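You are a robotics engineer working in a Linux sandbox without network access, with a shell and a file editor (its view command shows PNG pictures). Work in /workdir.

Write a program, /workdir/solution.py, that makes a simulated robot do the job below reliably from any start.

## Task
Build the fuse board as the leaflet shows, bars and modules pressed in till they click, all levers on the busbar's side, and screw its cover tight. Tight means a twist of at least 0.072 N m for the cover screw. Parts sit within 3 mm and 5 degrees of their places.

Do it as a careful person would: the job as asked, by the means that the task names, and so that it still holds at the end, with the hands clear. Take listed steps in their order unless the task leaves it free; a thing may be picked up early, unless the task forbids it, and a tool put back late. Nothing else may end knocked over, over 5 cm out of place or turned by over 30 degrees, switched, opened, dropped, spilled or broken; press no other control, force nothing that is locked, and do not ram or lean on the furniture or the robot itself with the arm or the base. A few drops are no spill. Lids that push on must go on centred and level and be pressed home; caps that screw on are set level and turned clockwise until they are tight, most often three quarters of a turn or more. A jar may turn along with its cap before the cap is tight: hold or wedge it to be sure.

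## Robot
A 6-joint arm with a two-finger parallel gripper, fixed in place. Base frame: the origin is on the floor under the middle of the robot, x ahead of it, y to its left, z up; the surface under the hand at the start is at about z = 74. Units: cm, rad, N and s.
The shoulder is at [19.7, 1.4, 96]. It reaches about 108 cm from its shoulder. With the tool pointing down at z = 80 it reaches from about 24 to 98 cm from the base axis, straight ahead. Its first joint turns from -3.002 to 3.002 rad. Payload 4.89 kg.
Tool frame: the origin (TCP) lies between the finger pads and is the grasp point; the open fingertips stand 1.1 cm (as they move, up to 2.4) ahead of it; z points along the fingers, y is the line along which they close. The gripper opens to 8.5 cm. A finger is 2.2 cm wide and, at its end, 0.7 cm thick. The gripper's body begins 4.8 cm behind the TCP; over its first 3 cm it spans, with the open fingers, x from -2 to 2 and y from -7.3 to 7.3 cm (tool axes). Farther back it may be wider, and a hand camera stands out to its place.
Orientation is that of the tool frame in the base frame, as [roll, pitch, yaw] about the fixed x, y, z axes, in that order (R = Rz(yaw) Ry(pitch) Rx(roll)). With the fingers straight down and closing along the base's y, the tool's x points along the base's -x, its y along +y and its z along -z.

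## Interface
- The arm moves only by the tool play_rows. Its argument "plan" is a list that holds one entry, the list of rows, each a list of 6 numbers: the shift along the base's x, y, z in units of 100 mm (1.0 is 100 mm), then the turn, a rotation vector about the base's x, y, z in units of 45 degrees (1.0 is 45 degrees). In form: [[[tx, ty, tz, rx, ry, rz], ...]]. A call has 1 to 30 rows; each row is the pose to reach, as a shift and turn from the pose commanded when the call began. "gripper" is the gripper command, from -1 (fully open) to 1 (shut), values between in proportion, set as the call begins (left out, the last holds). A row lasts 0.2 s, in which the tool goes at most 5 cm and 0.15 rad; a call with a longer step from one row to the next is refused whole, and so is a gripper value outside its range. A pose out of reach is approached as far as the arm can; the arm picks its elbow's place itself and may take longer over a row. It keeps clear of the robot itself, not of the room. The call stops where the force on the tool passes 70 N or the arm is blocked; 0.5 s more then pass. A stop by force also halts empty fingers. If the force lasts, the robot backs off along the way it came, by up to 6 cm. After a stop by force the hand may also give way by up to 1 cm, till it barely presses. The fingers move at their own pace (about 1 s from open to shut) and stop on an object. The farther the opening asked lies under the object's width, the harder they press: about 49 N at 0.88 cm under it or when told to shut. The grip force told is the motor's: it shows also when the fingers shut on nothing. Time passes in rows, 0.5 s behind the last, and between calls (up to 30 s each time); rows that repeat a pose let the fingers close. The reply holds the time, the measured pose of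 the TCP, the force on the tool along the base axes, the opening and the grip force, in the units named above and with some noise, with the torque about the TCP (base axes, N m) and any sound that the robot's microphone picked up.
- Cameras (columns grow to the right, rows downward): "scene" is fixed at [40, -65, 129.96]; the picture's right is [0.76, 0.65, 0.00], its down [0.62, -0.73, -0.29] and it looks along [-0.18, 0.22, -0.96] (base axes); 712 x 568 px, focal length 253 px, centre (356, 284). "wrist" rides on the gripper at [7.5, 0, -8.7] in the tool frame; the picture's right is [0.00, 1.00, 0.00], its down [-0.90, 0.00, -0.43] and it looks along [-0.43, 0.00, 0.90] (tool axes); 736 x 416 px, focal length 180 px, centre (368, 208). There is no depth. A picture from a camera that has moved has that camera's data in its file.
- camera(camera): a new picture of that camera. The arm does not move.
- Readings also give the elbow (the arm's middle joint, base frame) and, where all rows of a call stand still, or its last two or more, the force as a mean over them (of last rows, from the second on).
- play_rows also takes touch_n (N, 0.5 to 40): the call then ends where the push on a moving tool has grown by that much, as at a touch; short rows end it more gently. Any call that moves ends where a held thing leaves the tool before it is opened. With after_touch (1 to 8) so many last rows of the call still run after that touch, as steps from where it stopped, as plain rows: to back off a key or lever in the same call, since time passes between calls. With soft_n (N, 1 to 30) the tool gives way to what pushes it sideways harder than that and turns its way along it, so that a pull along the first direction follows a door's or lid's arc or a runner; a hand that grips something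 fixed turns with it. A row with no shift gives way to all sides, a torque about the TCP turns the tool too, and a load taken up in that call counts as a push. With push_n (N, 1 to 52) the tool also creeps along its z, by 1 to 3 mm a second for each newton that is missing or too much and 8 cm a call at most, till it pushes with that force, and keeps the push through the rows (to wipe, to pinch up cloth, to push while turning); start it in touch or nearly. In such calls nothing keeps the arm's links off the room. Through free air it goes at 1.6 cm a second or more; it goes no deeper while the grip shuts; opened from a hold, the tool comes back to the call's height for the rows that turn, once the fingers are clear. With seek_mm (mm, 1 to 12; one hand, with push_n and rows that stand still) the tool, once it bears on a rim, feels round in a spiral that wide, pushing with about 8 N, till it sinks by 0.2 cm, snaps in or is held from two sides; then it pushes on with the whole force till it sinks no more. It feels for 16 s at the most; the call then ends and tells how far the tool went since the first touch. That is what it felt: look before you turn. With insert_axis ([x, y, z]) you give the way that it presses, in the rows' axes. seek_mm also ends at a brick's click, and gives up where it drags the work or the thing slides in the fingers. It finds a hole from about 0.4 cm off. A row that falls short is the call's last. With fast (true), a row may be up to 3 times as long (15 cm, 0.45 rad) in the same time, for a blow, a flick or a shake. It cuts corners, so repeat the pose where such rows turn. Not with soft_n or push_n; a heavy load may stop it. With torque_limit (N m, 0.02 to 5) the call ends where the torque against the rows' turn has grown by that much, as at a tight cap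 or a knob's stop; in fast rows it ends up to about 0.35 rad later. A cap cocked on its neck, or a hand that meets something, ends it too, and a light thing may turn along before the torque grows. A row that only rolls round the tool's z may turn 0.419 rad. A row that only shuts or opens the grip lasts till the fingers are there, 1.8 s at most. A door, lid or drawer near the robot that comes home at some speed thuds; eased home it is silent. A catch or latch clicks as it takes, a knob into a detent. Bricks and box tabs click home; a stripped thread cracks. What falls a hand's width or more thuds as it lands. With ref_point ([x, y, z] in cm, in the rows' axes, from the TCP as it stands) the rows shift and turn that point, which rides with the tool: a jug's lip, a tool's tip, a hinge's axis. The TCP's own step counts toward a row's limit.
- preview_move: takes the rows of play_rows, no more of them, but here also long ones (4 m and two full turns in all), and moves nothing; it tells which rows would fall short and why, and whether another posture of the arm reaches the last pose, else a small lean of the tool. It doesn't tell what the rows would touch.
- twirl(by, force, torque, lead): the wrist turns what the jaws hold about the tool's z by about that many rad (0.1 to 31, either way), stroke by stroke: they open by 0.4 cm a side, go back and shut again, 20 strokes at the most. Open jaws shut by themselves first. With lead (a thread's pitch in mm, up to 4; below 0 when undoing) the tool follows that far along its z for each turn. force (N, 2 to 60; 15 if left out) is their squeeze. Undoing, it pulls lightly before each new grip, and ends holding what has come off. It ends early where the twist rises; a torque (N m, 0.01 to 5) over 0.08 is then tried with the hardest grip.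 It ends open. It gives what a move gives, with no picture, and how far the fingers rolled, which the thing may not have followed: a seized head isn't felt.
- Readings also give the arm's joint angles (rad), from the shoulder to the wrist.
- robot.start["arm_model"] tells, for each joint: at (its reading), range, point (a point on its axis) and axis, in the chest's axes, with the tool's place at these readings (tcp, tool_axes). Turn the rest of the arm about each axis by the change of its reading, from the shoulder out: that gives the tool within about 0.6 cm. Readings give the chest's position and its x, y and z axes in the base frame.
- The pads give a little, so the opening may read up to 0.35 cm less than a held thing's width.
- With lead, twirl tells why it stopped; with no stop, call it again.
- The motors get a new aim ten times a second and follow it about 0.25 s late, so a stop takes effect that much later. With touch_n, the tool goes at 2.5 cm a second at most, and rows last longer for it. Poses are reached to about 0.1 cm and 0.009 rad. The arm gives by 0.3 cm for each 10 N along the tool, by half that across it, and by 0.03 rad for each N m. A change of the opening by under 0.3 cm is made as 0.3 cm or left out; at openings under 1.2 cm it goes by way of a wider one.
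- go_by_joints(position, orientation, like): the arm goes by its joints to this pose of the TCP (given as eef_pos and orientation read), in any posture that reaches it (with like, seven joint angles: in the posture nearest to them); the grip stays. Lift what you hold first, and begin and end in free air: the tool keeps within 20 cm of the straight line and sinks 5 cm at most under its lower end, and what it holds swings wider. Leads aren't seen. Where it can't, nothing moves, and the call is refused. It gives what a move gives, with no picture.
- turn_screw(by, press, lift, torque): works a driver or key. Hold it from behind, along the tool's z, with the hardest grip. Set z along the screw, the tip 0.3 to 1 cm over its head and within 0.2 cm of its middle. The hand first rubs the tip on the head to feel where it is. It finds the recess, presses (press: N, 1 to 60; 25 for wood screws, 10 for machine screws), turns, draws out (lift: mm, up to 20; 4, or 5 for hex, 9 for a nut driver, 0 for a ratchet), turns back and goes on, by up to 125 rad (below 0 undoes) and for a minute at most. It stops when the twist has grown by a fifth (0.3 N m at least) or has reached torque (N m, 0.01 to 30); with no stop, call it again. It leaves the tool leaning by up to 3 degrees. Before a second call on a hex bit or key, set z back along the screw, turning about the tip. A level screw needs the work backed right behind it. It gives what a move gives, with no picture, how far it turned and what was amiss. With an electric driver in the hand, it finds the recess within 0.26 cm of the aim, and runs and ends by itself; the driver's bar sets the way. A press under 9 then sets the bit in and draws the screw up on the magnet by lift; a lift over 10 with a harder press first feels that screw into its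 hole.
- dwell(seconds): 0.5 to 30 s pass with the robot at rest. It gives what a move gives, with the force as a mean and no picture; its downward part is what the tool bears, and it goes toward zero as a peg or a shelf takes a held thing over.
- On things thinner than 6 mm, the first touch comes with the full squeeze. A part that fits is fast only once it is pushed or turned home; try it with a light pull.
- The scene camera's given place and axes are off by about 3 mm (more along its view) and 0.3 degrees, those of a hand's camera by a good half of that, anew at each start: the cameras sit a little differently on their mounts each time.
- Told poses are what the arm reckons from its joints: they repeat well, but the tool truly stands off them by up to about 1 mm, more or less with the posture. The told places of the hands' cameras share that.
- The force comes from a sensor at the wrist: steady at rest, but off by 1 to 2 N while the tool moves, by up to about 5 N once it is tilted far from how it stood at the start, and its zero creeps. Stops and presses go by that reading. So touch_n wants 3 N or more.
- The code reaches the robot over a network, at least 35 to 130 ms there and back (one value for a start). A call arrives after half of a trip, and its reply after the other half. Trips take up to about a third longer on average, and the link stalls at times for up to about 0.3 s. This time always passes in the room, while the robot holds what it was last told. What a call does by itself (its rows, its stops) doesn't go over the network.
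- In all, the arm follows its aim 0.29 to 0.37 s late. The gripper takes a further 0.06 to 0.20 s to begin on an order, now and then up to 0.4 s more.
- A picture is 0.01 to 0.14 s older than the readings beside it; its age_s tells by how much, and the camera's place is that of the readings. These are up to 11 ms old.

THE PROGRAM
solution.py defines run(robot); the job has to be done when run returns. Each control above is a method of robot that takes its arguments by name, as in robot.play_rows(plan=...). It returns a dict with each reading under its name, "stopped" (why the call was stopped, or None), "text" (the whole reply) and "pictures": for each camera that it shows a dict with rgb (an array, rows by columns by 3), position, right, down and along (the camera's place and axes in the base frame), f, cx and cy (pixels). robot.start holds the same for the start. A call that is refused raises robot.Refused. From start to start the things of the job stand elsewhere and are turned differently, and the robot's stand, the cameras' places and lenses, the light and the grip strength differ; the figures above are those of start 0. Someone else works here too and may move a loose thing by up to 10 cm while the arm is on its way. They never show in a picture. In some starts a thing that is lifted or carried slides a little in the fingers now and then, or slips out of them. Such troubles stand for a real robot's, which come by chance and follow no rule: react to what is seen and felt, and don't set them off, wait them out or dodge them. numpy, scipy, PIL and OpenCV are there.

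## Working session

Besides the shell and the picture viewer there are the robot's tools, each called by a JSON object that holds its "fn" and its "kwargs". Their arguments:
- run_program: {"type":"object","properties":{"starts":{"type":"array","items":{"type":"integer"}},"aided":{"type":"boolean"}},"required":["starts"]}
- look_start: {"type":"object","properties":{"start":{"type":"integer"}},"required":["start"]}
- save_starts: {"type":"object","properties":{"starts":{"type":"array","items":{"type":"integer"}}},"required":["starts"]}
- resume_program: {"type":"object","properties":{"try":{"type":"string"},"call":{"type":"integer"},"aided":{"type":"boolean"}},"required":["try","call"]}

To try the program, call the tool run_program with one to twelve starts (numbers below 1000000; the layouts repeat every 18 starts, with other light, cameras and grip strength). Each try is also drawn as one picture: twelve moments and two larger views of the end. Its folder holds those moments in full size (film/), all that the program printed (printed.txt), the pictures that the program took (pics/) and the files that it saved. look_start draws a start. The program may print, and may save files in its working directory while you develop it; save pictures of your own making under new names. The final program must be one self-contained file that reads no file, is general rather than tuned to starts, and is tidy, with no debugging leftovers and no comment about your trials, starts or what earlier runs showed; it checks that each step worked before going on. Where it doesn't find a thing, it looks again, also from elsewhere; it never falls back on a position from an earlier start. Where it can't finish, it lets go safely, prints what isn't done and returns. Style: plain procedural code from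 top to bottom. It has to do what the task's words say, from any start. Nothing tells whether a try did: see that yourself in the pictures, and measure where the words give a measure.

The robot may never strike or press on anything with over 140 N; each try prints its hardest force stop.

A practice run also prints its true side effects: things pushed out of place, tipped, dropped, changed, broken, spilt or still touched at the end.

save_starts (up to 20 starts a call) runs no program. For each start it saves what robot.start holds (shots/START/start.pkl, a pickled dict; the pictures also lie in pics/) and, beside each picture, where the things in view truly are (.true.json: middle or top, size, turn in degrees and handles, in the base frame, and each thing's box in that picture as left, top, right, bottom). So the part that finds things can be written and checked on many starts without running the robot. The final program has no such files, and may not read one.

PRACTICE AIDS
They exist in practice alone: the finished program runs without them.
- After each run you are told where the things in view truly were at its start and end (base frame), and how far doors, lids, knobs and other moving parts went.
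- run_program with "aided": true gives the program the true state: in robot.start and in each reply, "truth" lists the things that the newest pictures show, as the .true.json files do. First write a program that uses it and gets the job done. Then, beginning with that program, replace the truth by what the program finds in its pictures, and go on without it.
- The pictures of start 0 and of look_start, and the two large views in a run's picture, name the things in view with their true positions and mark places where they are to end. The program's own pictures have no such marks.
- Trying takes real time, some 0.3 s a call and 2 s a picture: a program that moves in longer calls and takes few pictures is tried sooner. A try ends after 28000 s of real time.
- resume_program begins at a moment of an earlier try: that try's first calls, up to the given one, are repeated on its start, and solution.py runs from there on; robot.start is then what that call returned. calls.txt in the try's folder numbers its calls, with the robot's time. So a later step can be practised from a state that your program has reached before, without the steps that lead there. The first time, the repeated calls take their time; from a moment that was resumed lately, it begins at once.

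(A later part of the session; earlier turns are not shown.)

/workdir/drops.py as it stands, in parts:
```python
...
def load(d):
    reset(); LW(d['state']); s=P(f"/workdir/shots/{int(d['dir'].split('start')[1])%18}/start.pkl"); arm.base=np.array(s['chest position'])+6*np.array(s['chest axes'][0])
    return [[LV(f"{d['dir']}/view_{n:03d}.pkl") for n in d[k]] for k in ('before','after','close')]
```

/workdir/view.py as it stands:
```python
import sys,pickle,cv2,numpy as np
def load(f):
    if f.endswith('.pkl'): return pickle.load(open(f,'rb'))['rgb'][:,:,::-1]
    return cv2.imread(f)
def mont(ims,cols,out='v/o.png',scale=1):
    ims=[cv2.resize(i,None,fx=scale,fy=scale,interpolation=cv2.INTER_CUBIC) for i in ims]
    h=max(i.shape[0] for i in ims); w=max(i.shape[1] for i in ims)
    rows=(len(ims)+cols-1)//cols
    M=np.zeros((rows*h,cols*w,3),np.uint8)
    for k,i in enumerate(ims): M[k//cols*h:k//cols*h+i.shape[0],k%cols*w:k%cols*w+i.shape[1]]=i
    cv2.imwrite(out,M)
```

```bash
cd /workdir && cat src/e_world.py && cat src/f_plan.py
```

```text
# ---------------------------------------------------------------- finding things

MAP_CORNER, MAP_SIZE = (-20, -100), (120, 200)
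STOCK = [(CASE, 1), (COVER, 1), (LEAFLET, 1), (DRIVER, 1), (MAIN_SWITCH, 1), (LEAKAGE_SWITCH, 1), (EARTH_BAR, 1), (NEUTRAL_BAR, 1),
         (GREEN_BREAKER, 2), (BLUE_BREAKER, 2), (ORANGE_BREAKER, 2), (BUSBAR, 1), (BLANK, 1), (ENTRY, 2), (SCREW_STAND, 1), (SCREW, 2)]


def obstacles(*but):
    """The room that the things on the bench take, but for those named."""
    return np.vstack([NO_BOXES] + [moved(t.pose, t.kind.bulk) for t in world.things if t not in (arm.held, *world.gone, *but)])


def free_level():
    """The height over which there is nothing but the leaflet."""
    boxes = obstacles(*[t for t in world.things if t.kind is LEAFLET])
    return max([world.bench + world.headroom, *(boxes[:, 2] + extent(boxes)[:, 2] + 1.5)])


def middle_of(thing):
    return apply(thing.pose, thing.kind.middle)


def astray(thing):
    """Whether a thing lies otherwise than in one of its rests on the bench."""
    return not any((abs(raised(thing.pose, -world.bench) - rest)[2] < (0.01, 0.01, 0.01, 0.1)).all() for rest in thing.kind.rests)


def look(camera="wrist"):
    world.view = view_of(camera, arm.robot.camera(camera=camera)["pictures"][camera])
    return world.view


def vantage(place, away, lean, side, roll):
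    """The tool pose whose camera is so far from the place, leaning from over it to a side counted from the robot's."""
    return (pose(place=place) @ spin(2, heading(arm.base - place) + side) @ spin(1, lean) @ spin(2, roll - side)
            @ tool_down((0, 0, 0), 0) @ shift(*(-CAMERA - (0, 0, away))))


def look_from(choices):
    """A view from the first of these tool poses that is free; None if there is none."""
    boxes, outline = obstacles(), grasping_outline()
    for T in choices:
        high = hover(T)
        if reachable(T) and reachable(high) and gap(np.vstack([moved(T, outline), moved(high, outline), arm_outline(T)]), boxes) > 1.5:
            travel(T)
            return look()
    return None


def look_at(place, away, rolls=(0, 60, -60, 120, -120)):
    """A view of a place from as straight above as may be; after a trouble, from a little aside."""
    side, least = (world.dice.uniform(-90, 90), 9) if world.whim else (0, 0)
    return look_from(vantage(place, away + more, lean, side * (lean == least), roll)
                     for lean in (least, 12, 24, 36) for more in (0, 5) for roll in rolls)


def bench_outline(views):
    """The rectangle of the bench's size with the most wood just inside its front and side edges, and the least just outside them."""
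    length, depth, half, fits = 120, 70, 130, []
    wood = np.sqrt(plan_view(views, WARMTH, np.r_[arm.base[:2] - half, world.bench], (2 * half, 2 * half), 1.0))
    for yaw in np.arange(-100, 100, 0.5):
        frame = spin(2, yaw) @ shift(15, -half)
        turned = cv2.warpAffine(wood, (shift(half, half) @ frame)[:2, [0, 1, 3]], (100, 2 * half), flags=cv2.WARP_INVERSE_MAP | cv2.INTER_LINEAR)
        front, side = (cv2.boxFilter(cv2.Sobel(turned, -1, *way, ksize=5), -1, size, anchor=(0, 0), normalize=False)
                       for way, size in (((1, 0), (1, length)), ((0, 1), (30, 1))))
        score = (front + side)[:-length] - side[length:]
        y, x = np.unravel_index(score.argmax(), score.shape)
        fits.append((score.max(), pose(place=arm.base) @ frame @ shift(x, y)))
    corners = apply(max(fits, key=lambda f: f[0])[1], [(0, 0, 0), (depth, 0, 0), (depth, length, 0), (0, length, 0)])
    return np.float32(corners[:, :2])


def bench_bounds(margin):
    """Two corners that span the bench, as far as the arm reaches, and a margin."""
    return np.maximum(world.outline.min(0), arm.base[:2] - 108) - margin, np.minimum(world.outline.max(0), arm.base[:2] + 108) + margin


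def sweep(radius, away=34):
    """Looks down on the bench from places along an arc about the robot."""
    places = [np.r_[arm.base[:2] + radius * spin(2, a)[:2, 0], world.bench] for a in np.arange(-90, 90, np.degrees(away * 0.62 / radius))]
    places = [p for p in places if cv2.pointPolygonTest(world.outline, tuple(p[:2]), True) > -6]
    if places and np.linalg.norm(places[-1] - arm.at[:3, 3]) < np.linalg.norm(places[0] - arm.at[:3, 3]):
        places.reverse()
    world.views += filter(None, [look_at(place, away) for place in places])


def find(kind, views, low, high, others, count=1):
    """Up to so many poses at which the views show a thing of this kind, each with its score, the best first."""
    rated, found = [], []
    for rest in kind.rests:
        for T in search(kind, rest, views, low, high, 4 + 3 * count, others):
            sharpest = sorted(views, key=lambda v: -sample(v.weight, project(v, apply(T, [kind.middle])))[0, 0])[:12 if kind is LEAFLET else 4]
            T, share = register(kind, [T], sharpest, others, 2.5 * kind.grain)
            if repeats(kind, T) and share > 0.25:
                T, share = fit(kind, best_along(kind, T, sharpest[0], others), sharpest, others, reaches=[1.5])
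            if kind is ENTRY and T[2, 2] < 0.5:
                T = right_way_up(T, sharpest, others)
            rated.append((share * likeness(kind, T, views, others), T))
    for score, T in sorted(rated, key=lambda r: -r[0]):
        if len(found) < count and score > 0.05 and gap(moved(T, kind.bulk), others) > (0 if kind is SCREW else -0.3):
            found.append((score, T))
            others = np.vstack([others, moved(T, kind.bulk)])
    return found


def take_stock(stock):
    """Adds the things of these kinds that the survey's views show."""
    for kind, count in stock:
        for score, T in find(kind, world.views, *bench_bounds(3), obstacles(), count):
            world.things += [Record(kind=kind, pose=T, score=score)] * bool(score > 0.15 or kind.radius < 15)


def calibrate(case):
    """Finds how the hand's camera sits on its mount, and the bench's height, from views of the case all round."""
    place = middle_of(case)
    views = [look_from(vantage(place, 24 + more, lean, side, roll + turn) for more in (0, 6) for turn in (0, 25, -25))
             for lean, side, roll in ((0, 0, 0), (30, 0, 80), (28, -90, 140), (28, 90, -80), (15, 0, -140))]
    views = [view for view in views if view]
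    found = find(CASE, views, place[:2] - 14, place[:2] + 14, NO_BOXES) if len(views) > 1 else []
    if not found:
        raise Trouble("the case was not seen well enough")
    T, reaches = align(CASE, found[0][1], views, NO_BOXES, 0.5), (4, 3, 2, 1.5, 1.5, 1.5)
    T, _ = fit(CASE, T, views, freedom=np.eye(6)[[0, 1, 2, 5]], reaches=reaches, mount=True)
    if abs(T[2, 3] - world.bench) > 0.3:
        world.bench = T[2, 3]
    T[2, 3] = world.bench
    case.pose, _ = fit(CASE, T, views, reaches=reaches[2:], mount=True)


def survey():
    """Looks the bench over, and lists what is on it."""
    for radius in (56, 42, 68):
        world.outline = bench_outline(world.views)
        sweep(radius)
        world.things = []
        take_stock(STOCK[:3])
        if {CASE, LEAFLET} <= {thing.kind for thing in world.things}:
            break
    else:
        raise Trouble("the case and the leaflet were not found")
    world.case = world.things[0]
    calibrate(world.case)
    sweep(82)
    world.outline = bench_outline(world.views)
    world.things = [world.case]
    take_stock(STOCK[1:])
    if not any(thing.kind is LEAFLET for thing in world.things):
        raise Trouble("the leaflet was not found")
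    world.headroom, world.smears = 12.0, plan_view(world.views, STEEL, np.r_[arm.base[:2] + MAP_CORNER, world.bench], MAP_SIZE, 1.0)
    for thing in world.things:
        doubtful = thing.kind is SCREW or thing.kind.grasps and thing.score < 0.3
        if doubtful and not confirm(thing, thing.pose) and not seek(thing, world.views):
            forget(thing)
    for kind, count in STOCK:
        missing = count - sum(thing.kind is kind for thing in world.things) if kind.grasps else 0
        world.things += filter(seek_everywhere, [Record(kind=kind, pose=UPRIGHT) for _ in range(missing)])
    world.views = []


def refit(thing, view):
    """Corrects a thing's pose from one view. Returns whether it is still where it was thought to be.
    Long, thin things keep their place lengthwise."""
    kind, known = thing.kind, thing.pose
    if kind is SCREW:
        return sample(view.shades[STEEL], project(view, apply(known, np.outer([-1.1, -0.8, -0.5, -0.2, 0], UP)))).mean() > 100
    T, share = register(kind, [known], [view], np.vstack([obstacles(thing), moved(arm.at, arm.load)]), 0.5)
    if share > 0.36:
        thing.pose = T @ shift(*(inverse(T) @ known)[:3, 3] * (repeats(kind, T), False, kind is DRIVER))
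    return share > 0.36 and np.linalg.norm(middle_of(thing) - apply(known, kind.middle)) < 0.6


def refit_case(views):
    """Corrects the case's pose from views of it. Returns whether they bore it out.
    Many of its edges would still fit after a push, so it is also sought anew by its colours."""
    case, others = world.case, obstacles(world.case)
    found = find(case.kind, views, case.pose[:2, 3] - 12, case.pose[:2, 3] + 12, NO_BOXES)
    T, share = register(case.kind, [case.pose] + [T for _, T in found], views, others, 1.0)
    if share > 0.3:
        case.pose = T
    return share > 0.3


def confirm(thing, T):
    """Looks closely at where a thing is thought to rest. Returns whether it does."""
    kind, place = thing.kind, apply(T, thing.kind.middle)
    view, least = look_at(place, 15 + kind.radius), 0.15 if kind in (CASE, EARTH_BAR, NEUTRAL_BAR, DRIVER) else 0.33
    if view and kind is SCREW:
        T = screw_in(view, place, obstacles(thing))
    else:
        found = find(kind, [view], place[:2] - 3, place[:2] + 3, obstacles(thing)) if view else []
        T = found[0][1] if found and found[0][0] > least else None
    if T is not None:
        thing.pose = T
    return T is not None


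def seek(thing, views, place=np.zeros(3), around_it=300):
    """Looks closely at the likeliest spots that the views show for a thing, till it is found."""
    low, high = np.clip([place[:2] - around_it, place[:2] + around_it], *bench_bounds(3))
    count = 8 if thing.kind is SCREW and around_it > 30 else 4
    return (low < high - 2).all() and any(confirm(thing, T) for _, T in find(thing.kind, views, low, high, obstacles(thing), count))


def seek_nearby(thing):
    place = np.r_[middle_of(thing)[:2], world.bench]
    views = list(filter(None, [look_at(place, 32, rolls) for rolls in ((-70, -30, 0), (70, 30, 0))]))
    mark_gone(views, place)
    return seek(thing, views, place, 16)


def seek_everywhere(thing):
    for away, radii in ((34, (56, 82)), (24, (48, 62, 76, 90))):
        world.views = [look("scene")]
        for radius in radii:
            sweep(radius, away)
        if seek(thing, world.views):
            return True
    return False


def locate(thing):
    """Makes sure of a thing's pose by a close look. If it isn't there, looks around it, then all over the bench."""
    if thing is world.case:
        view = look_at(thing.pose[:3, 3], 32)
        found = view and refit_case([view]) or seek_nearby(thing) or seek_everywhere(thing)
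    else:
        found = not astray(thing) and thing not in world.gone and confirm(thing, thing.pose) or find_again(thing)
    if not found:
        raise Trouble(f"the {thing.kind.name} was not found")


def forget(thing):
    world.things, world.gone = ([t for t in things if t is not thing] for things in (world.things, world.gone))


def mark_gone(views, place):
    """Notes the loose things near a place that the views show to have left their spots."""
    for thing in world.things:
        kind, others = thing.kind, obstacles(thing)
        if kind.grasps and kind is not SCREW and thing is not arm.held and np.linalg.norm(middle_of(thing) - place) < 18 + kind.radius:
            clear = [view for view in views if in_sight(view, apply(thing.pose, kind.points), others).mean() > 0.75]
            if clear and fit(kind, thing.pose, clear, others)[1] < (0.12 if kind is DRIVER else 0.22):
                world.gone.append(thing)


def find_the_gone():
    """Finds anew the things that have left their spots."""
    for _ in world.things:
        if world.gone:
            find_again(world.gone[0])


def thing_of(kind):
    """The loose thing of a kind to take next: one that lies astray, else the nearest. If none is known, looks for one."""
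    if not any(thing.kind is kind for thing in world.things):
        locate(Record(kind=kind, pose=raised(world.case.pose, 10)))
    return min((t for t in world.things if t.kind is kind), key=lambda t: (not astray(t), np.linalg.norm(middle_of(t) - arm.base)))


# ---------------------------------------------------------------- choosing grasps and places

TRANSFER_COST = 3.0
DRIVER_LEAN = 31


def add_grasp(kind, T, width, cost, final, lean, grope=False):
    """Lists a tool pose in the thing's frame as a grasp, with the rests in which it keeps the hand off the bench."""
    opening = min(width + 1.6, FULL_OPENING)
    if gap(moved(T, hand(opening)), kind.bulk) < 0.05:
        return
    rests = [-(rest @ T)[2, 2] > np.cos(np.radians(lean + 0.5))
             and all(lowest(moved(rest @ T, hand(w)[:2])) > 0 and lowest(moved(rest @ T, hand(w)[2:])) > 0.25 for w in (width, opening))
             and lowest(moved(rest @ T, hand(width)[2:7])) > 0.8 for rest in kind.rests]
    if any(rests):
        kind.grasps.append(Record(pose=T, width=width, cost=cost, final=final, rests=rests, grope=grope))


def add_grasps(kind, axis, width, centre, angles=range(0, 360, 15), floor=None, cost=0.0, final=False, lean=66):
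    """Grasps that close along one of the thing's axes on the centre, coming from the angles given about that axis.
    The fingertips stop short of the bench in each rest, and of the floor, a height on the thing."""
    for angle in angles:
        back = spin(axis, angle)[:3, 1 if axis == 2 else 2]
        limits = [(rest[2, :3], 0.15 - rest[2, 3]) for rest in kind.rests if rest[2, :3] @ back > 0.3] + [(UP, floor)] * bool(floor)
        for y in (AXES[axis], -AXES[axis]):
            x, tip = np.cross(back, y), centre - 0.9 * back
            for up, level in limits:
                tip = tip + up * max(0, level + PAD * abs(x @ up) - tip @ up)
            T = pose(np.column_stack([x, y, -back]), tip + back * fingertip(width))
            add_grasp(kind, T, width, cost + final * abs(angle) / 15, final, lean)


def list_grasps():
    """All the ways in which each kind of thing may be held. The final ones are those that can fit it."""
    for kind in (MAIN_SWITCH, LEAKAGE_SWITCH, ORANGE_BREAKER, BLUE_BREAKER, GREEN_BREAKER, BLANK):
        width = 2 * kind.bulk[0, 3]
        for aside in (0,) if width > 2 else (-0.5, 0.5) if kind is BLANK else (-0.5,):
            add_grasps(kind, 1, 4.44, (aside, 0, 5.9), [0], 5.0, final=True)
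        add_grasps(kind, 1, 4.44, (0, 0, 4.0 if kind is BLANK else 5.6), floor=None if kind is BLANK else 4.85)
        add_grasps(kind, 0, width, (0, 0, 4.5))
        for end in (-3.5, 3.5) * (kind is not BLANK):
            add_grasps(kind, 2, 4.68, (0, end + np.sign(end) * 0.3, 2.34), cost=1.0)
    add_grasps(BLANK, 2, 6.47, (0, 0, 3.715), cost=1.0)
    for kind in (EARTH_BAR, NEUTRAL_BAR):
        add_grasps(kind, 1, 0.9, (0, 0, 2.45), [0], 1.55, final=True)
        add_grasps(kind, 0, 8.0, (0, 0, 0.9), cost=0.5)
        add_grasps(kind, 1, 1.2, (0, 0, 0.9))
        for along in (-2.5, 0, 2.5):
            add_grasps(kind, 2, 2.4, (along, 0, 1.2), cost=0.2 * abs(along))
    add_grasps(BUSBAR, 1, 1.2, (0, 0, 1.6), [0], 0.75, final=True, lean=90)
    for along in (-4.5, 0.9, 4.5):
        add_grasps(BUSBAR, 1, 1.2, (along, 0, 0.9), cost=0.2 * abs(along))
        add_grasps(BUSBAR, 2, 2.6, (along, 0, 1.3), cost=0.2 * abs(along))
    add_grasps(ENTRY, 1, 1.38, (0, 0, 2.5), [0], 1.6, final=True)
    add_grasps(ENTRY, 1, 1.38, (0, 0, 1.9))
    add_grasps(ENTRY, 0, 4.6, (0, 0, 1.7))
    add_grasps(COVER, 1, 6.62, (0, 0, 2.0), range(-45, 46, 15), 1.3, final=True)
    add_grasps(DRIVER, 1, 3.26, (0, 0, 15.0), range(-135, -44, 15))
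    add_grasps(DRIVER, 1, 3.26, (0, 0, 16.7), [-DRIVER_LEAN], final=True)
    lying = SCREW.rests[0]
    for lean, turn in [(61, 180), (64, 180)] + [(lean, turn) for lean in (0, 30, -30, 45) for turn in (0, 180)]:
        corner = shift(lying[0, 3], 0, 0.04) @ spin(2, turn) @ spin(1, -lean) @ spin(0, 180)
        T = inverse(lying) @ corner @ shift(PAD * np.sign(lean), 0, -fingertip(0.8))
        add_grasp(SCREW, T, 0.8, abs(lean - 64) / 4 * (lean > 50), lean > 50, 66, grope=True)


def spots_for(thing, shun):
    """The roomiest free places on the bench, away from a point to shun if there is one, and a cost for each. A screw is best seen on clean wood."""
    low, size = arm.base[:2] + MAP_CORNER, MAP_SIZE
    x, y = np.meshgrid(np.arange(size[0]) + low[0], np.arange(size[1]) + low[1])
    room = distance_transform_edt(footprints(corners_of(obstacles(thing)), low, size, 1.0) == 0)
    inside, radius = distance_transform_edt(footprints([world.outline], low, size, 1.0)), np.hypot(x - arm.base[0], y - arm.base[1])
    cost = 0.15 * np.maximum(12 - room, 0) + 0.15 * np.maximum(12 - inside, 0) + 0.03 * abs(radius - 66)
    cost += (thing.kind is SCREW) * np.minimum(30 * cv2.blur(world.smears, (5, 5)), 2)
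    cost[(room < 2.5) | (inside < 5) | (radius > 90)] = np.inf
    if shun is not None:
        cost[np.hypot(x - shun[0], y - shun[1]) < 18] = np.inf
    spots = []
    while len(spots) < 24 and np.isfinite(cost.min()):
        best = np.unravel_index(cost.argmin(), cost.shape)
        spots.append((shift(x[best], y[best], world.bench), cost[best]))
        cost[np.hypot(x - x[best], y - y[best]) < 5.5] = np.inf
    return spots


def rest_of(thing):
    return int(np.argmax([rest[2, :3] @ thing.pose[2, :3] for rest in thing.kind.rests]))


def room_for_hand(T, width, others):
    """The clearance of the hand and arm at T, and the opening that the fingers have room for."""
    links = np.vstack([arm_outline(T), arm_outline(above(T, hand(width), world.bench + world.headroom))])
    room = min(gap(moved(T, hand(width)), others), gap(links, others) - 1, lowest(links) - world.bench - 1)
    for opening in np.minimum(width + np.array([1.6, 0.9, 0.6 if width < 1 else 0.9]), FULL_OPENING):
        opened = gap(moved(T, hand(opening)), others)
        if opened > 0.5:
            break
    return min(room, opened), opening


def room_for_thing(kind, T, others):
    boxes = moved(T, kind.bulk)
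    return min(gap(boxes, others), *[cv2.pointPolygonTest(world.outline, tuple(p), True) - 1 for p in boxes[:, :2]])


def plan(thing, goals=(), fitting=False, shun=None, without=None):
    """The first transfer of the cheapest way to bring a thing to one of the goals, setting it down and taking it anew as needed.
    Without goals, any free place away from the point to shun will do. Gives None if there is no way."""
    kind, others = thing.kind, obstacles(thing, without)
    usable, final = np.array([g.rests for g in kind.grasps]).T, np.array([g.final for g in kind.grasps])
    rows = [(thing.pose, usable[rest_of(thing)], 0.0)] + [(T, final if fitting else usable[0], 0.0) for T in goals]
    rows += [(spot @ spin(2, yaw) @ rest, usable[k], price) for spot, price in spots_for(thing, shun)
             for k, rest in enumerate(kind.rests) for yaw in range(0, 360, 15) if goals or k == rest_of(thing)]
    places, allowed, prices = map(np.array, zip(*rows))
    tools = places[:, None] @ np.array([g.pose for g in kind.grasps])
    lifted = tools.copy()
    lifted[..., 2, 3] += np.maximum(world.bench + world.headroom + 1 - places[:, 2:3, 3], 4)
    cost = strain(tools) + prices[:, None] / 2 + [g.cost for g in kind.grasps] + world.whim * world.dice.random(allowed.shape)
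    cost[~(allowed & reachable(tools) & reachable(lifted))] = np.inf
    ends, openings = np.arange(1, 1 + len(goals) if goals else len(places)), {}
    while True:
        to_go = np.full(len(places), np.inf)
        to_go[ends] = 0
        for _ in range(4):
            holding = (cost + to_go[:, None]).min(0)
            to_go = np.minimum(to_go, (cost + holding).min(1) + TRANSFER_COST)
        if np.isinf(to_go[0]):
            return None
        path, place = [], 0
        while to_go[place] > 0:
            grasp = (cost[place] + holding).argmin()
            path += [(place, grasp), (place := (cost[:, grasp] + to_go).argmin(), grasp)]
        unchecked = [pair for pair in path if pair not in openings]
        if not unchecked:
            return Record(grasp=kind.grasps[path[0][1]], opening=openings[path[0]], place=places[path[1][0]],
                                   release=openings[path[1]], last=len(path) == 2)
        for place, grasp in unchecked:
            room, openings[place, grasp] = room_for_hand(tools[place, grasp], kind.grasps[grasp].width, others)
            if fitting and place in ends:
                cost[place, grasp] += np.inf if room < 0.1 else 0
            else:
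                cost[place, grasp] += np.inf if room < 0.3 else 1.2 * max(0, 1.5 - room)
            if place > len(goals) and room_for_thing(kind, places[place], others) < 1.5:
                cost[place] = np.inf


def pinches(thing):
    """The tool poses whose pads would meet two opposite faces of a thing as it lies, each with a cost and the thing's width there."""
    boxes, middle, grain = moved(thing.pose, thing.kind.bulk), middle_of(thing), 0.2
    line_up, found = np.arange(-thing.kind.radius - 2, thing.kind.radius + 3.6, grain), []
    for y in thing.pose[:3, :3].T[abs(thing.pose[2, :3]) < 0.8]:
        for angle in range(-60, 61, 15):
            back = rotation_matrix(y * np.radians(angle)) @ unit(UP - y[2] * y)
            plane = middle + line_up[:, None, None] * np.cross(back, y) + line_up[:, None] * back
            faces = [40 - first_hit((plane + 40 * way).reshape(-1, 3), np.tile(-way, (plane.size // 3, 1)), boxes)[0] for way in (y, -y)]
            faces = sliding_window_view(np.reshape(faces, (2, *plane.shape[:2])), (11, 18), (1, 2))[:, ::2, ::2]
            reach = faces.max((3, 4))
            area = (faces > reach[..., None, None] - 0.1).all(0).sum((2, 3)) * grain ** 2
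            for i, j in np.argwhere((area > 0.2) & (reach.sum(0) < 8.1)):
                width, tip = reach[:, i, j].sum(), plane[2 * i + 5, 2 * j] - grain / 2 * back + y * (reach[0, i, j] - reach[1, i, j]) / 2
                cost = 1 / area[i, j] + 0.25 * np.linalg.norm((tip + back - middle)[:2])
                found += [(cost, width, pose(np.column_stack([np.cross(back, way), way, -back]), tip + fingertip(width) * back)) for way in (y, -y)]
    return found


def way_in(T):
    """The steepest direction in the plane of the pads."""
    return unit(UP - T[2, 1] * T[:3, 1])


def room_to_pinch(thing, T, width, others):
    """The clearance of the hand on its way in to a pinch, and the opening that suits it best."""
    body, rooms = moved(thing.pose, thing.kind.bulk), []
    for spare in np.minimum((1.8, 1.1, 0.7, 0.45), FULL_OPENING - width):
        room = min(spare / 2, lowest(moved(T, hand(width))) - world.bench + 0.2, gap(moved(T, hand(width)), others, 1.0))
        for far in (0, 1.5, 3):
            outline = moved(shift(*far * way_in(T)) @ T, hand(width + spare))
            room = min(room, gap(outline, others, 1.0), gap(outline, body, 1.0) + 0.1) if room > -0.1 else room
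        rooms.append((room, width + spare))
    return max(rooms)


def ways_to_lay(thing, T, opening):
    """The rests in which a thing held by the tool pose T can be laid on the bench; if there is none, the way it lies now."""
    kind, outline = thing.kind, moved(inverse(thing.pose) @ T, hand(opening))
    rests = [rest for rest in kind.rests if (rest @ inverse(thing.pose) @ T)[2, 2] < -0.4
             and lowest(moved(rest, outline[:2])) > -0.3 and lowest(moved(rest, outline[2:])) > 0.2]
    as_it_is = pose(thing.pose[:3, :3]) @ pose(place=-kind.middle)
    return rests or [raised(as_it_is, -lowest(moved(as_it_is, np.vstack([kind.bulk, outline]))))], bool(rests)


def place_to_lay(thing, T, opening):
    """A free place on the bench for a thing held by the tool pose T; None if there is none."""
    grasp, others = inverse(thing.pose) @ T, obstacles(thing)
    choices = [(price, spot @ spin(2, yaw) @ rest) for rest in ways_to_lay(thing, T, opening)[0]
               for spot, price in spots_for(thing, None) for yaw in range(0, 360, 30)]
    for _, place in sorted(choices, key=lambda c: c[0] + strain(c[1] @ grasp)):
        if reachable(place @ grasp) and reachable(raised(place @ grasp, world.headroom + 1)):
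            if room_for_thing(thing.kind, place, others) > 2 and room_for_hand(place @ grasp, opening, others)[0] > 0.5:
                return place
    return None


def reachable_from_above(T):
    return reachable(T) and reachable(raised(T, max(4, world.bench + world.headroom + 3 - T[2, 3])))


def best_pinch(thing, others):
    """The best way to take a thing as it lies, with its cost, which is infinite if there is no way."""
    best = Record(cost=np.inf)
    choices = [(cost + strain(T) + world.whim * world.dice.random(), round(width, 2), T) for cost, width, T in pinches(thing)]
    for cost, width, T in sorted(choices, key=lambda c: c[0]):
        if cost < best.cost and gap(moved(T, pads(width + 0.4)), others, 0.1) > -0.05 and reachable_from_above(T):
            cost += 2.0 * (not ways_to_lay(thing, T, width)[1])
            if cost < best.cost and gap(arm_outline(T), others) > 1:
                room, opening = room_to_pinch(thing, T, width, others)
                cost += 8 * max(0, 0.5 - room)
                if room > -0.05 and cost < best.cost:
                    best = Record(cost=cost, tool=T, width=width, opening=opening)
    return best


def plan_nudge(thing):
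    """A tool pose that sets the fingertips on a thing, the shift that drags it to where it is best taken, and the cost of taking it there."""
    body, others, choices = moved(thing.pose, thing.kind.bulk), obstacles(thing), [Record(cost=np.inf)]
    top = middle_of(thing) + 20 * UP
    top -= min(first_hit(top, -UP[None], body)[0][0], 20) * UP
    tools = [pose(place=top) @ spin(2, side) @ spin(1, lean) @ tool_down(fingertip(NEARLY_SHUT) * UP, turn)
             for lean in (0, 20, 40) for side in range(0, 360 if lean else 1, 45) for turn in range(0, 360, 15)]
    tools = sorted(filter(reachable_from_above, tools), key=strain)
    for side in range(0, 360, 45):
        steps = [shift(*far * spin(2, heading(world.case.pose[:3, 0]) + side)[:2, 0]) for far in (0, 1, 2, 3, 4)]
        steps = list(takewhile(lambda S: gap(moved(raised(S, 0.15), body), others) > min(0, gap(body, others)) - 0.1, steps))
        for T in tools if len(steps) > 1 else []:
            if all(gap(np.vstack([moved(S @ T, hand(NEARLY_SHUT)), arm_outline(S @ T)]), others) > 0.1 for S in steps):
                after = Record(kind=thing.kind, pose=steps[-1] @ thing.pose)
                choices.append(Record(cost=min(best_pinch(after, others).cost, 30 - len(steps) + 4 * world.dice.random()), tool=T, way=steps[-1]))
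                break
    return min(choices, key=lambda choice: choice.cost)
```

```bash
cd /workdir && ls runs | tail -20; ./lg 049_start135 150 260 170
```

```text
046_start129
046_start131
046_start133
047_start122
048_start126
048_start128
048_start130
048_start132
048_start134
048_start135
048_start136
048_start140
048_start143
048_start147
049_start126
049_start128
049_start130
049_start135
049_start136
049_start140
 150 touch 0.63 over aim; z 2.53 F [0. 0.8 1. ]
 157 confirm screw True view 41 [90.92 -3.45 74.42] yaw -104.0 up [-0.99 0. 0.17] 
 157 plan screw last True w 0.8 back [-0.28 -0. 0.96] open 2.4/1.4 to [ 54.77 -52.54 82.7 ] yaw -62.3 up [0. 0. 1.] q [-1. 0.6 1.7 2.6 1.6 0.1]
 160 refit screw True 0.59 view 42 moved [0. 0.] 0.0 
 166 touch 0.34 over aim; z 2.05 F [-0.5 2.1 -0.6]
 169 pick screw w 0.89 grip 34.5
 171 grip [] view 43 changed [0. 0. 0.] 0.0 
 171 refit case True 0.74 view 43 moved [0.01 0.04] 0.0 err [0.09 0.03 0. ] tyaw -138.0 tilt 0
 176 tap -0.33 at [11.79 -0.02 8.37] F [ 0.2 -0.5 1.9]
 176 seat screw h -0.33 off [ 0.08 -0.02]
 178 . [ 53.89 -51.82 84.79] F [-1.56 -2.11 4.83] w 1.41 stopped in row 1: the force on the tool passed its limit at 70 N (the readings are from after the stop); the comm
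 185 touch 0.61 over aim; z 10.26 F [0.1 0.1 0.6]
 189 touch 0.72 over aim; z 10.37 F [-0.3 0.4 1.1]
 191 head_height 0.11
 191 set_screw TROUBLE the screw does not stand in its hole
 192 recover done
 194 album 1 True [0.39, 0.39] view 44 moved [0.74 0.63] 0.6 err [ 0.02 -0.04 0. ] tyaw -138.0 tilt 0
 198 touch 0.62 over aim; z 10.27 F [ 0.4 -0.1 1.3]
 202 touch 0.74 over aim; z 10.39 F [0.4 0.4 1.3]
 204 head_height 0.12
 206 confirm screw True view 45 [75.17 5.81 74.42] yaw 20.0 up [-0.99 0. 0.17] 
 206 plan screw last False w 0.8 back [-0.99 -0. 0.17] open 2.4/2.4 to [ 65.58 -18.99 74.42] yaw 0.0 up [-0.99 0. 0.17] q [-0.5 0.6 1.8 2.4 1.6 -0.5]
 209 refit screw True 0.23 view 46 moved [0. 0.] 0.0 
 215 touch 0.32 over aim; z 2.42 F [0.2 0.3 0.4]
 218 pick screw w 0.89 grip 35.4
 220 grip [0.23] view 47 changed [0. 0. 0.] 0.0 
 224 touch 0.58 over aim; z 2.48 F [0.2 0.5 0.2]
 231 confirm screw True view 48 [ 65.63 -18.92 74.42] yaw 0.0 up [-0.99 0. 0.17] 
 231 plan screw last True w 0.8 back [-0.28 -0. 0.96] open 2.4/1.4 to [ 55.43 -51.77 82.7 ] yaw 27.0 up [0. 0. 1.] q [-1.1 0.7 1.5 2.2 1.3 -1.6]
 234 refit screw True 0.52 view 49 moved [0. 0.] 0.0 
 240 touch 0.28 over aim; z 1.99 F [ 0.6 -1.3 1.8]
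 243 pick screw w 0.89 grip 32.2
 245 grip [0.38, 0.52] view 50 changed [0. 0. 0.] 0.0 
 245 refit case True 0.42 view 50 moved [-0.1 0. ] 0.5 err [-0.07 -0.04 0. ] tyaw -138.0 tilt 0
 249 tap 0.54 at [11.73 -0.04 9.24] F [-0.1 1.3 0.3]
 252 tap 0.54 at [11.66 -0.15 9.24] F [0. 1.1 0.6]
 256 tap 0.55 at [11.65 0.12 9.25] F [-0.5 1.1 0.6]
 259 tap 0.52 at [11.81 -0.04 9.22] F [0.1 1.2 0.6]
```

```bash
cd /workdir && ls runs/049_start135 | head -30; sed -n 172,182p runs/049_start135/calls.txt | cut -c1-420; echo; sed -n 932,941p runs/048_start140/calls.txt | cut -c1-420; grep -l "passed its limit" runs/04[0-9]*/log.txt; grep -h "passed its limit" runs/04[0-9]*/log.txt | cut -c1-140
```

```text
calls.txt
film
film.png
log.txt
pics
printed.txt
solution.py
state_0045.pkl
state_0085.pkl
view_001.pkl
view_002.pkl
view_003.pkl
view_004.pkl
view_005.pkl
view_006.pkl
view_007.pkl
view_008.pkl
view_009.pkl
view_010.pkl
view_011.pkl
view_012.pkl
view_013.pkl
view_014.pkl
view_015.pkl
view_016.pkl
view_017.pkl
view_018.pkl
view_019.pkl
view_020.pkl
view_021.pkl
172 419.6 s play_rows
173 420.8 s play_rows
174 421.9 s play_rows
175 427.0 s play_rows
176 428.2 s play_rows
177 429.1 s play_rows
178 430.9 s play_rows
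179 432.1 s play_rows
180 433.4 s play_rows
181 436.1 s play_rows
182 437.3 s play_rows

932 1942.2 s play_rows
933 1944.2 s play_rows
934 1945.3 s play_rows
935 1946.4 s play_rows
936 1952.7 s play_rows
937 1953.5 s play_rows
938 1955.5 s play_rows
939 1960.1 s play_rows
940 1960.1 s camera
941 1962.4 s play_rows
runs/046_start120/log.txt
runs/046_start122/log.txt
runs/046_start129/log.txt
runs/048_start140/log.txt
runs/048_start147/log.txt
runs/049_start135/log.txt
1193           . [ 65.51 -51.3   83.4 ] F [ 3.8 -3.1 10.1] w 6.8 stopped in row 2: the force on the tool passed its limit at 70 N (the readi
 989         . [ 68.86 -47.2   84.89] F [-0.8 -0.3  2.5] w 0.0 stopped in row 1: the force on the tool passed its limit at 108 N (the readin
1661         . [ 76.68 -38.36  85.64] F [ 1.1 -0.4 -0.7] w 0.0 stopped in row 2: the force on the tool passed its limit at 84 N (the reading
 938         . [ 57.07 -25.8   84.2 ] F [-1.2  0.2  0.9] w 0.4 stopped in row 2: the force on the tool passed its limit at 70 N (the reading
1159         . [ 80.9  -41.37  84.17] F [ 0.2 -0.6 -0.5] w 0.32 stopped in row 1: the force on the tool passed its limit at 70 N (the readin
 178       . [ 53.89 -51.82  84.79] F [-1.56 -2.11  4.83] w 1.41 stopped in row 1: the force on the tool passed its limit at 70 N (the readi
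```

```bash
cd /workdir && cat dev.py | head -60; cat > t100.py <<'E'
import pickle,sys
for n in (43,44,50):
    d=pickle.load(open(f'runs/049_start135/view_{n:03d}.pkl','rb'))
    for q in d['truth']:
        if 'screw' in q['name'] or 'cover' in q['name'] or 'case' in q['name']: print(n,{k:v for k,v in q.items() if k in('name','centre','tilt','yaw')})
E
python t100.py; cat runs/049_start135/printed.txt | head -20
```

```text
import glob,pickle,sys,time
import numpy as np
src=''.join(open(f).read() for f in sorted(glob.glob('/workdir/src/*.py')))
exec(compile(src,'solution','exec'),globals())
from view import mont
world.misses=[]; world.screw_shift=0.08; arm.barred=[]; world.smears=np.zeros((200,120),np.float32); arm.aim=np.eye(4); arm.base=np.array([6,0,96.]); world.bench=74.0; arm.load=NO_BOXES; arm.held=None
RUNS={int(d.split('start')[1])%18:d for d in sorted(glob.glob('/workdir/runs/02[12]_start*')) if len(glob.glob(d+'/snap_c*'))}
KIND={'fuse board case':CASE,'fuse board cover':COVER,'busbar':BUSBAR,'cable entry':ENTRY,'blanking module':BLANK,'earth bar':EARTH_BAR,'neutral bar':NEUTRAL_BAR,'main switch':MAIN_SWITCH,'earth leakage switch':LEAKAGE_SWITCH,'orange lever breaker':ORANGE_BREAKER,'blue lever breaker':BLUE_BREAKER,'green lever breaker':GREEN_BREAKER}
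def P(f): return pickle.load(open(f,'rb'))
def V(f,cam='wrist'):
    d=P(f) if isinstance(f,str) else f
    arm.at=pose(Rotation.from_euler('xyz',d['orientation']).as_matrix(),d['eef_pos']); arm.opening=d.get('opening',d.get('gripper_width',8.5))
    return view_of(cam,d['pictures'][cam] if 'pictures' in d else d)
def reset():
    world.mount={'wrist':np.eye(4),'scene':np.eye(4)}; world.tints={'wrist':[],'scene':[]}; world.bench=74.0; world.gone=[]
reset()
PAL=np.array([(60,110,150),(0,140,255),(0,0,255),(0,255,255),(0,255,0),(255,80,0),(255,255,255),(120,0,120),(0,0,0),(0,150,150),(0,0,0),(0,0,0)],np.float32)
def show(v):
    S=np.stack(v.shades,-1).astype(np.float32)/255
    return np.uint8(np.clip(S@PAL,0,255)*(0.4+0.6*(v.weight>0))[...,None])
def bgr(v): return np.uint8(np.clip(v.rgb,0,255))[:,:,::-1].copy()
def overlay(v,kind,T,others=NO_BOXES,s=4,pad=10):
    pts=apply(T,kind.points); uv=project(v,pts); seen=in_sight(v,pts,np.vstack([moved(T,kind.boxes),others]))
    im=cv2.resize(bgr(v),None,fx=s,fy=s,interpolation=cv2.INTER_CUBIC)
    for u in uv[seen]: cv2.circle(im,(int(((u[0]+.5)*s-.5)*16),int(((u[1]+.5)*s-.5)*16)),14,(255,0,255),-1,cv2.LINE_AA,4)
    lo=np.maximum((uv.min(0)-pad)*s,0).astype(int); hi=((uv.max(0)+pad)*s).astype(int)
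    return im[lo[1]:hi[1],lo[0]:hi[0]]
def LV(f,mount=True):
    d=P(f); d['rgb']=cv2.imdecode(d['png'],1); arm.at=d['at']; arm.opening=d['opening']; arm.load=d['load']
    if mount: world.mount['wrist']=d['mount']
    v=view_of(d['cam'],d); v.d=d; return v
def LS(dr):
    s=P(dr+'/start.pkl'); arm.base=np.array(s['chest position'])+6*np.array(s['chest axes'][0]); arm.load=NO_BOXES
    return s,[V(s,c) for c in s['pictures']]
NAMED={k.name:k for k,_ in STOCK}
def LW(f):
    w=P(f); world.things=[Record(kind=NAMED[t[0]],pose=t[1],score=t[2] if len(t)>2 else 1) for t in w['things']]; world.case=world.things[0]
    world.outline=w['outline']; world.mount['wrist']=w['mount']; world.tints=w['tints']; world.bench=w['bench']; world.headroom=12.0; world.whim=0; world.dice=np.random.default_rng(0)
    if w.get('blocks'): world.case.kind=kind_of('case',w['blocks'],[UPRIGHT],0.5)
    arm.held=None; arm.load=NO_BOXES
    return w
def crop(v,pts,s=4,pad=12):
    uv=project(v,pts); lo=np.maximum(np.int32(uv.min(0)-pad),0); hi=np.int32(uv.max(0)+pad)
    return cv2.resize(bgr(v)[lo[1]:hi[1],lo[0]:hi[0]],None,fx=s,fy=s,interpolation=cv2.INTER_CUBIC)
def cropsh(v,c,pts,s=4,pad=12):
    uv=project(v,pts); lo=np.maximum(np.int32(uv.min(0)-pad),0); hi=np.int32(uv.max(0)+pad)
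    return cv2.resize(np.dstack([v.shades[c]]*3)[lo[1]:hi[1],lo[0]:hi[0]],None,fx=s,fy=s,interpolation=cv2.INTER_NEAREST)
def truth(v,name,near=None):
    m=[q for q in v.d['truth'] if name in q['name']]
    return m[0] if near is None else min(m,key=lambda q:np.linalg.norm(q['centre']-near))
FULL=kind_of('case',CASE.blocks+[(c,b+s.site[:3,3]) for s in STEPS if s.kind is not SCREW for c,b in s.kind.blocks],[UPRIGHT],.5)
def layouts():
    for dr in sorted(glob.glob('/workdir/runs/02[45]_*')):
        reset(); w=LW(dr+'/world.pkl'); s=P(dr+'/start.pkl'); arm.base=np.array(s['chest position'])+6*np.array(s['chest axes'][0])
        yield dr
def sub(f,a,b):
    s=open(f).read(); assert s.count(a)==1,(f,a,s.count(a)); open(f,'w').write(s.replace(a,b))
import re as _re, json
def start_view(dr,cam):
    d=json.load(open(f'{dr}/pics/000_{cam}.json')); d['rgb']=cv2.imread(f'{dr}/pics/000_{cam}.png')[:,:,::-1].copy()
43 {'name': 'fuse board case', 'centre': [63.3, -44.6, 77.7], 'yaw': -138.0, 'tilt': 0}
43 {'name': 'fuse board cover', 'centre': [63.4, -44.6, 81.9], 'yaw': -137.0, 'tilt': 0}
44 {'name': 'fuse board case', 'centre': [64.1, -43.9, 77.7], 'yaw': -138.0, 'tilt': 0}
44 {'name': 'fuse board cover', 'centre': [63.9, -44.4, 82.5], 'yaw': -140.0, 'tilt': 2}
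50 {'name': 'fuse board case', 'centre': [64.1, -43.9, 77.7], 'yaw': -138.0, 'tilt': 0}
50 {'name': 'fuse board cover', 'centre': [63.9, -44.4, 82.5], 'yaw': -140.0, 'tilt': 2}
Trouble: the fingers missed the screw.
Trouble: the screw does not stand in its hole.
Trouble: the screw did not go into its place.
Trouble: the screw did not go into its place.
Trouble: the case is no longer where it was seen.
Trouble: the screw did not go into its place.
Trouble: the screw did not go into its place.
Trouble: the case is no longer where it was seen.
Trouble: the case is no longer where it was seen.
Trouble: the case is no longer where it was seen.
left 16
```

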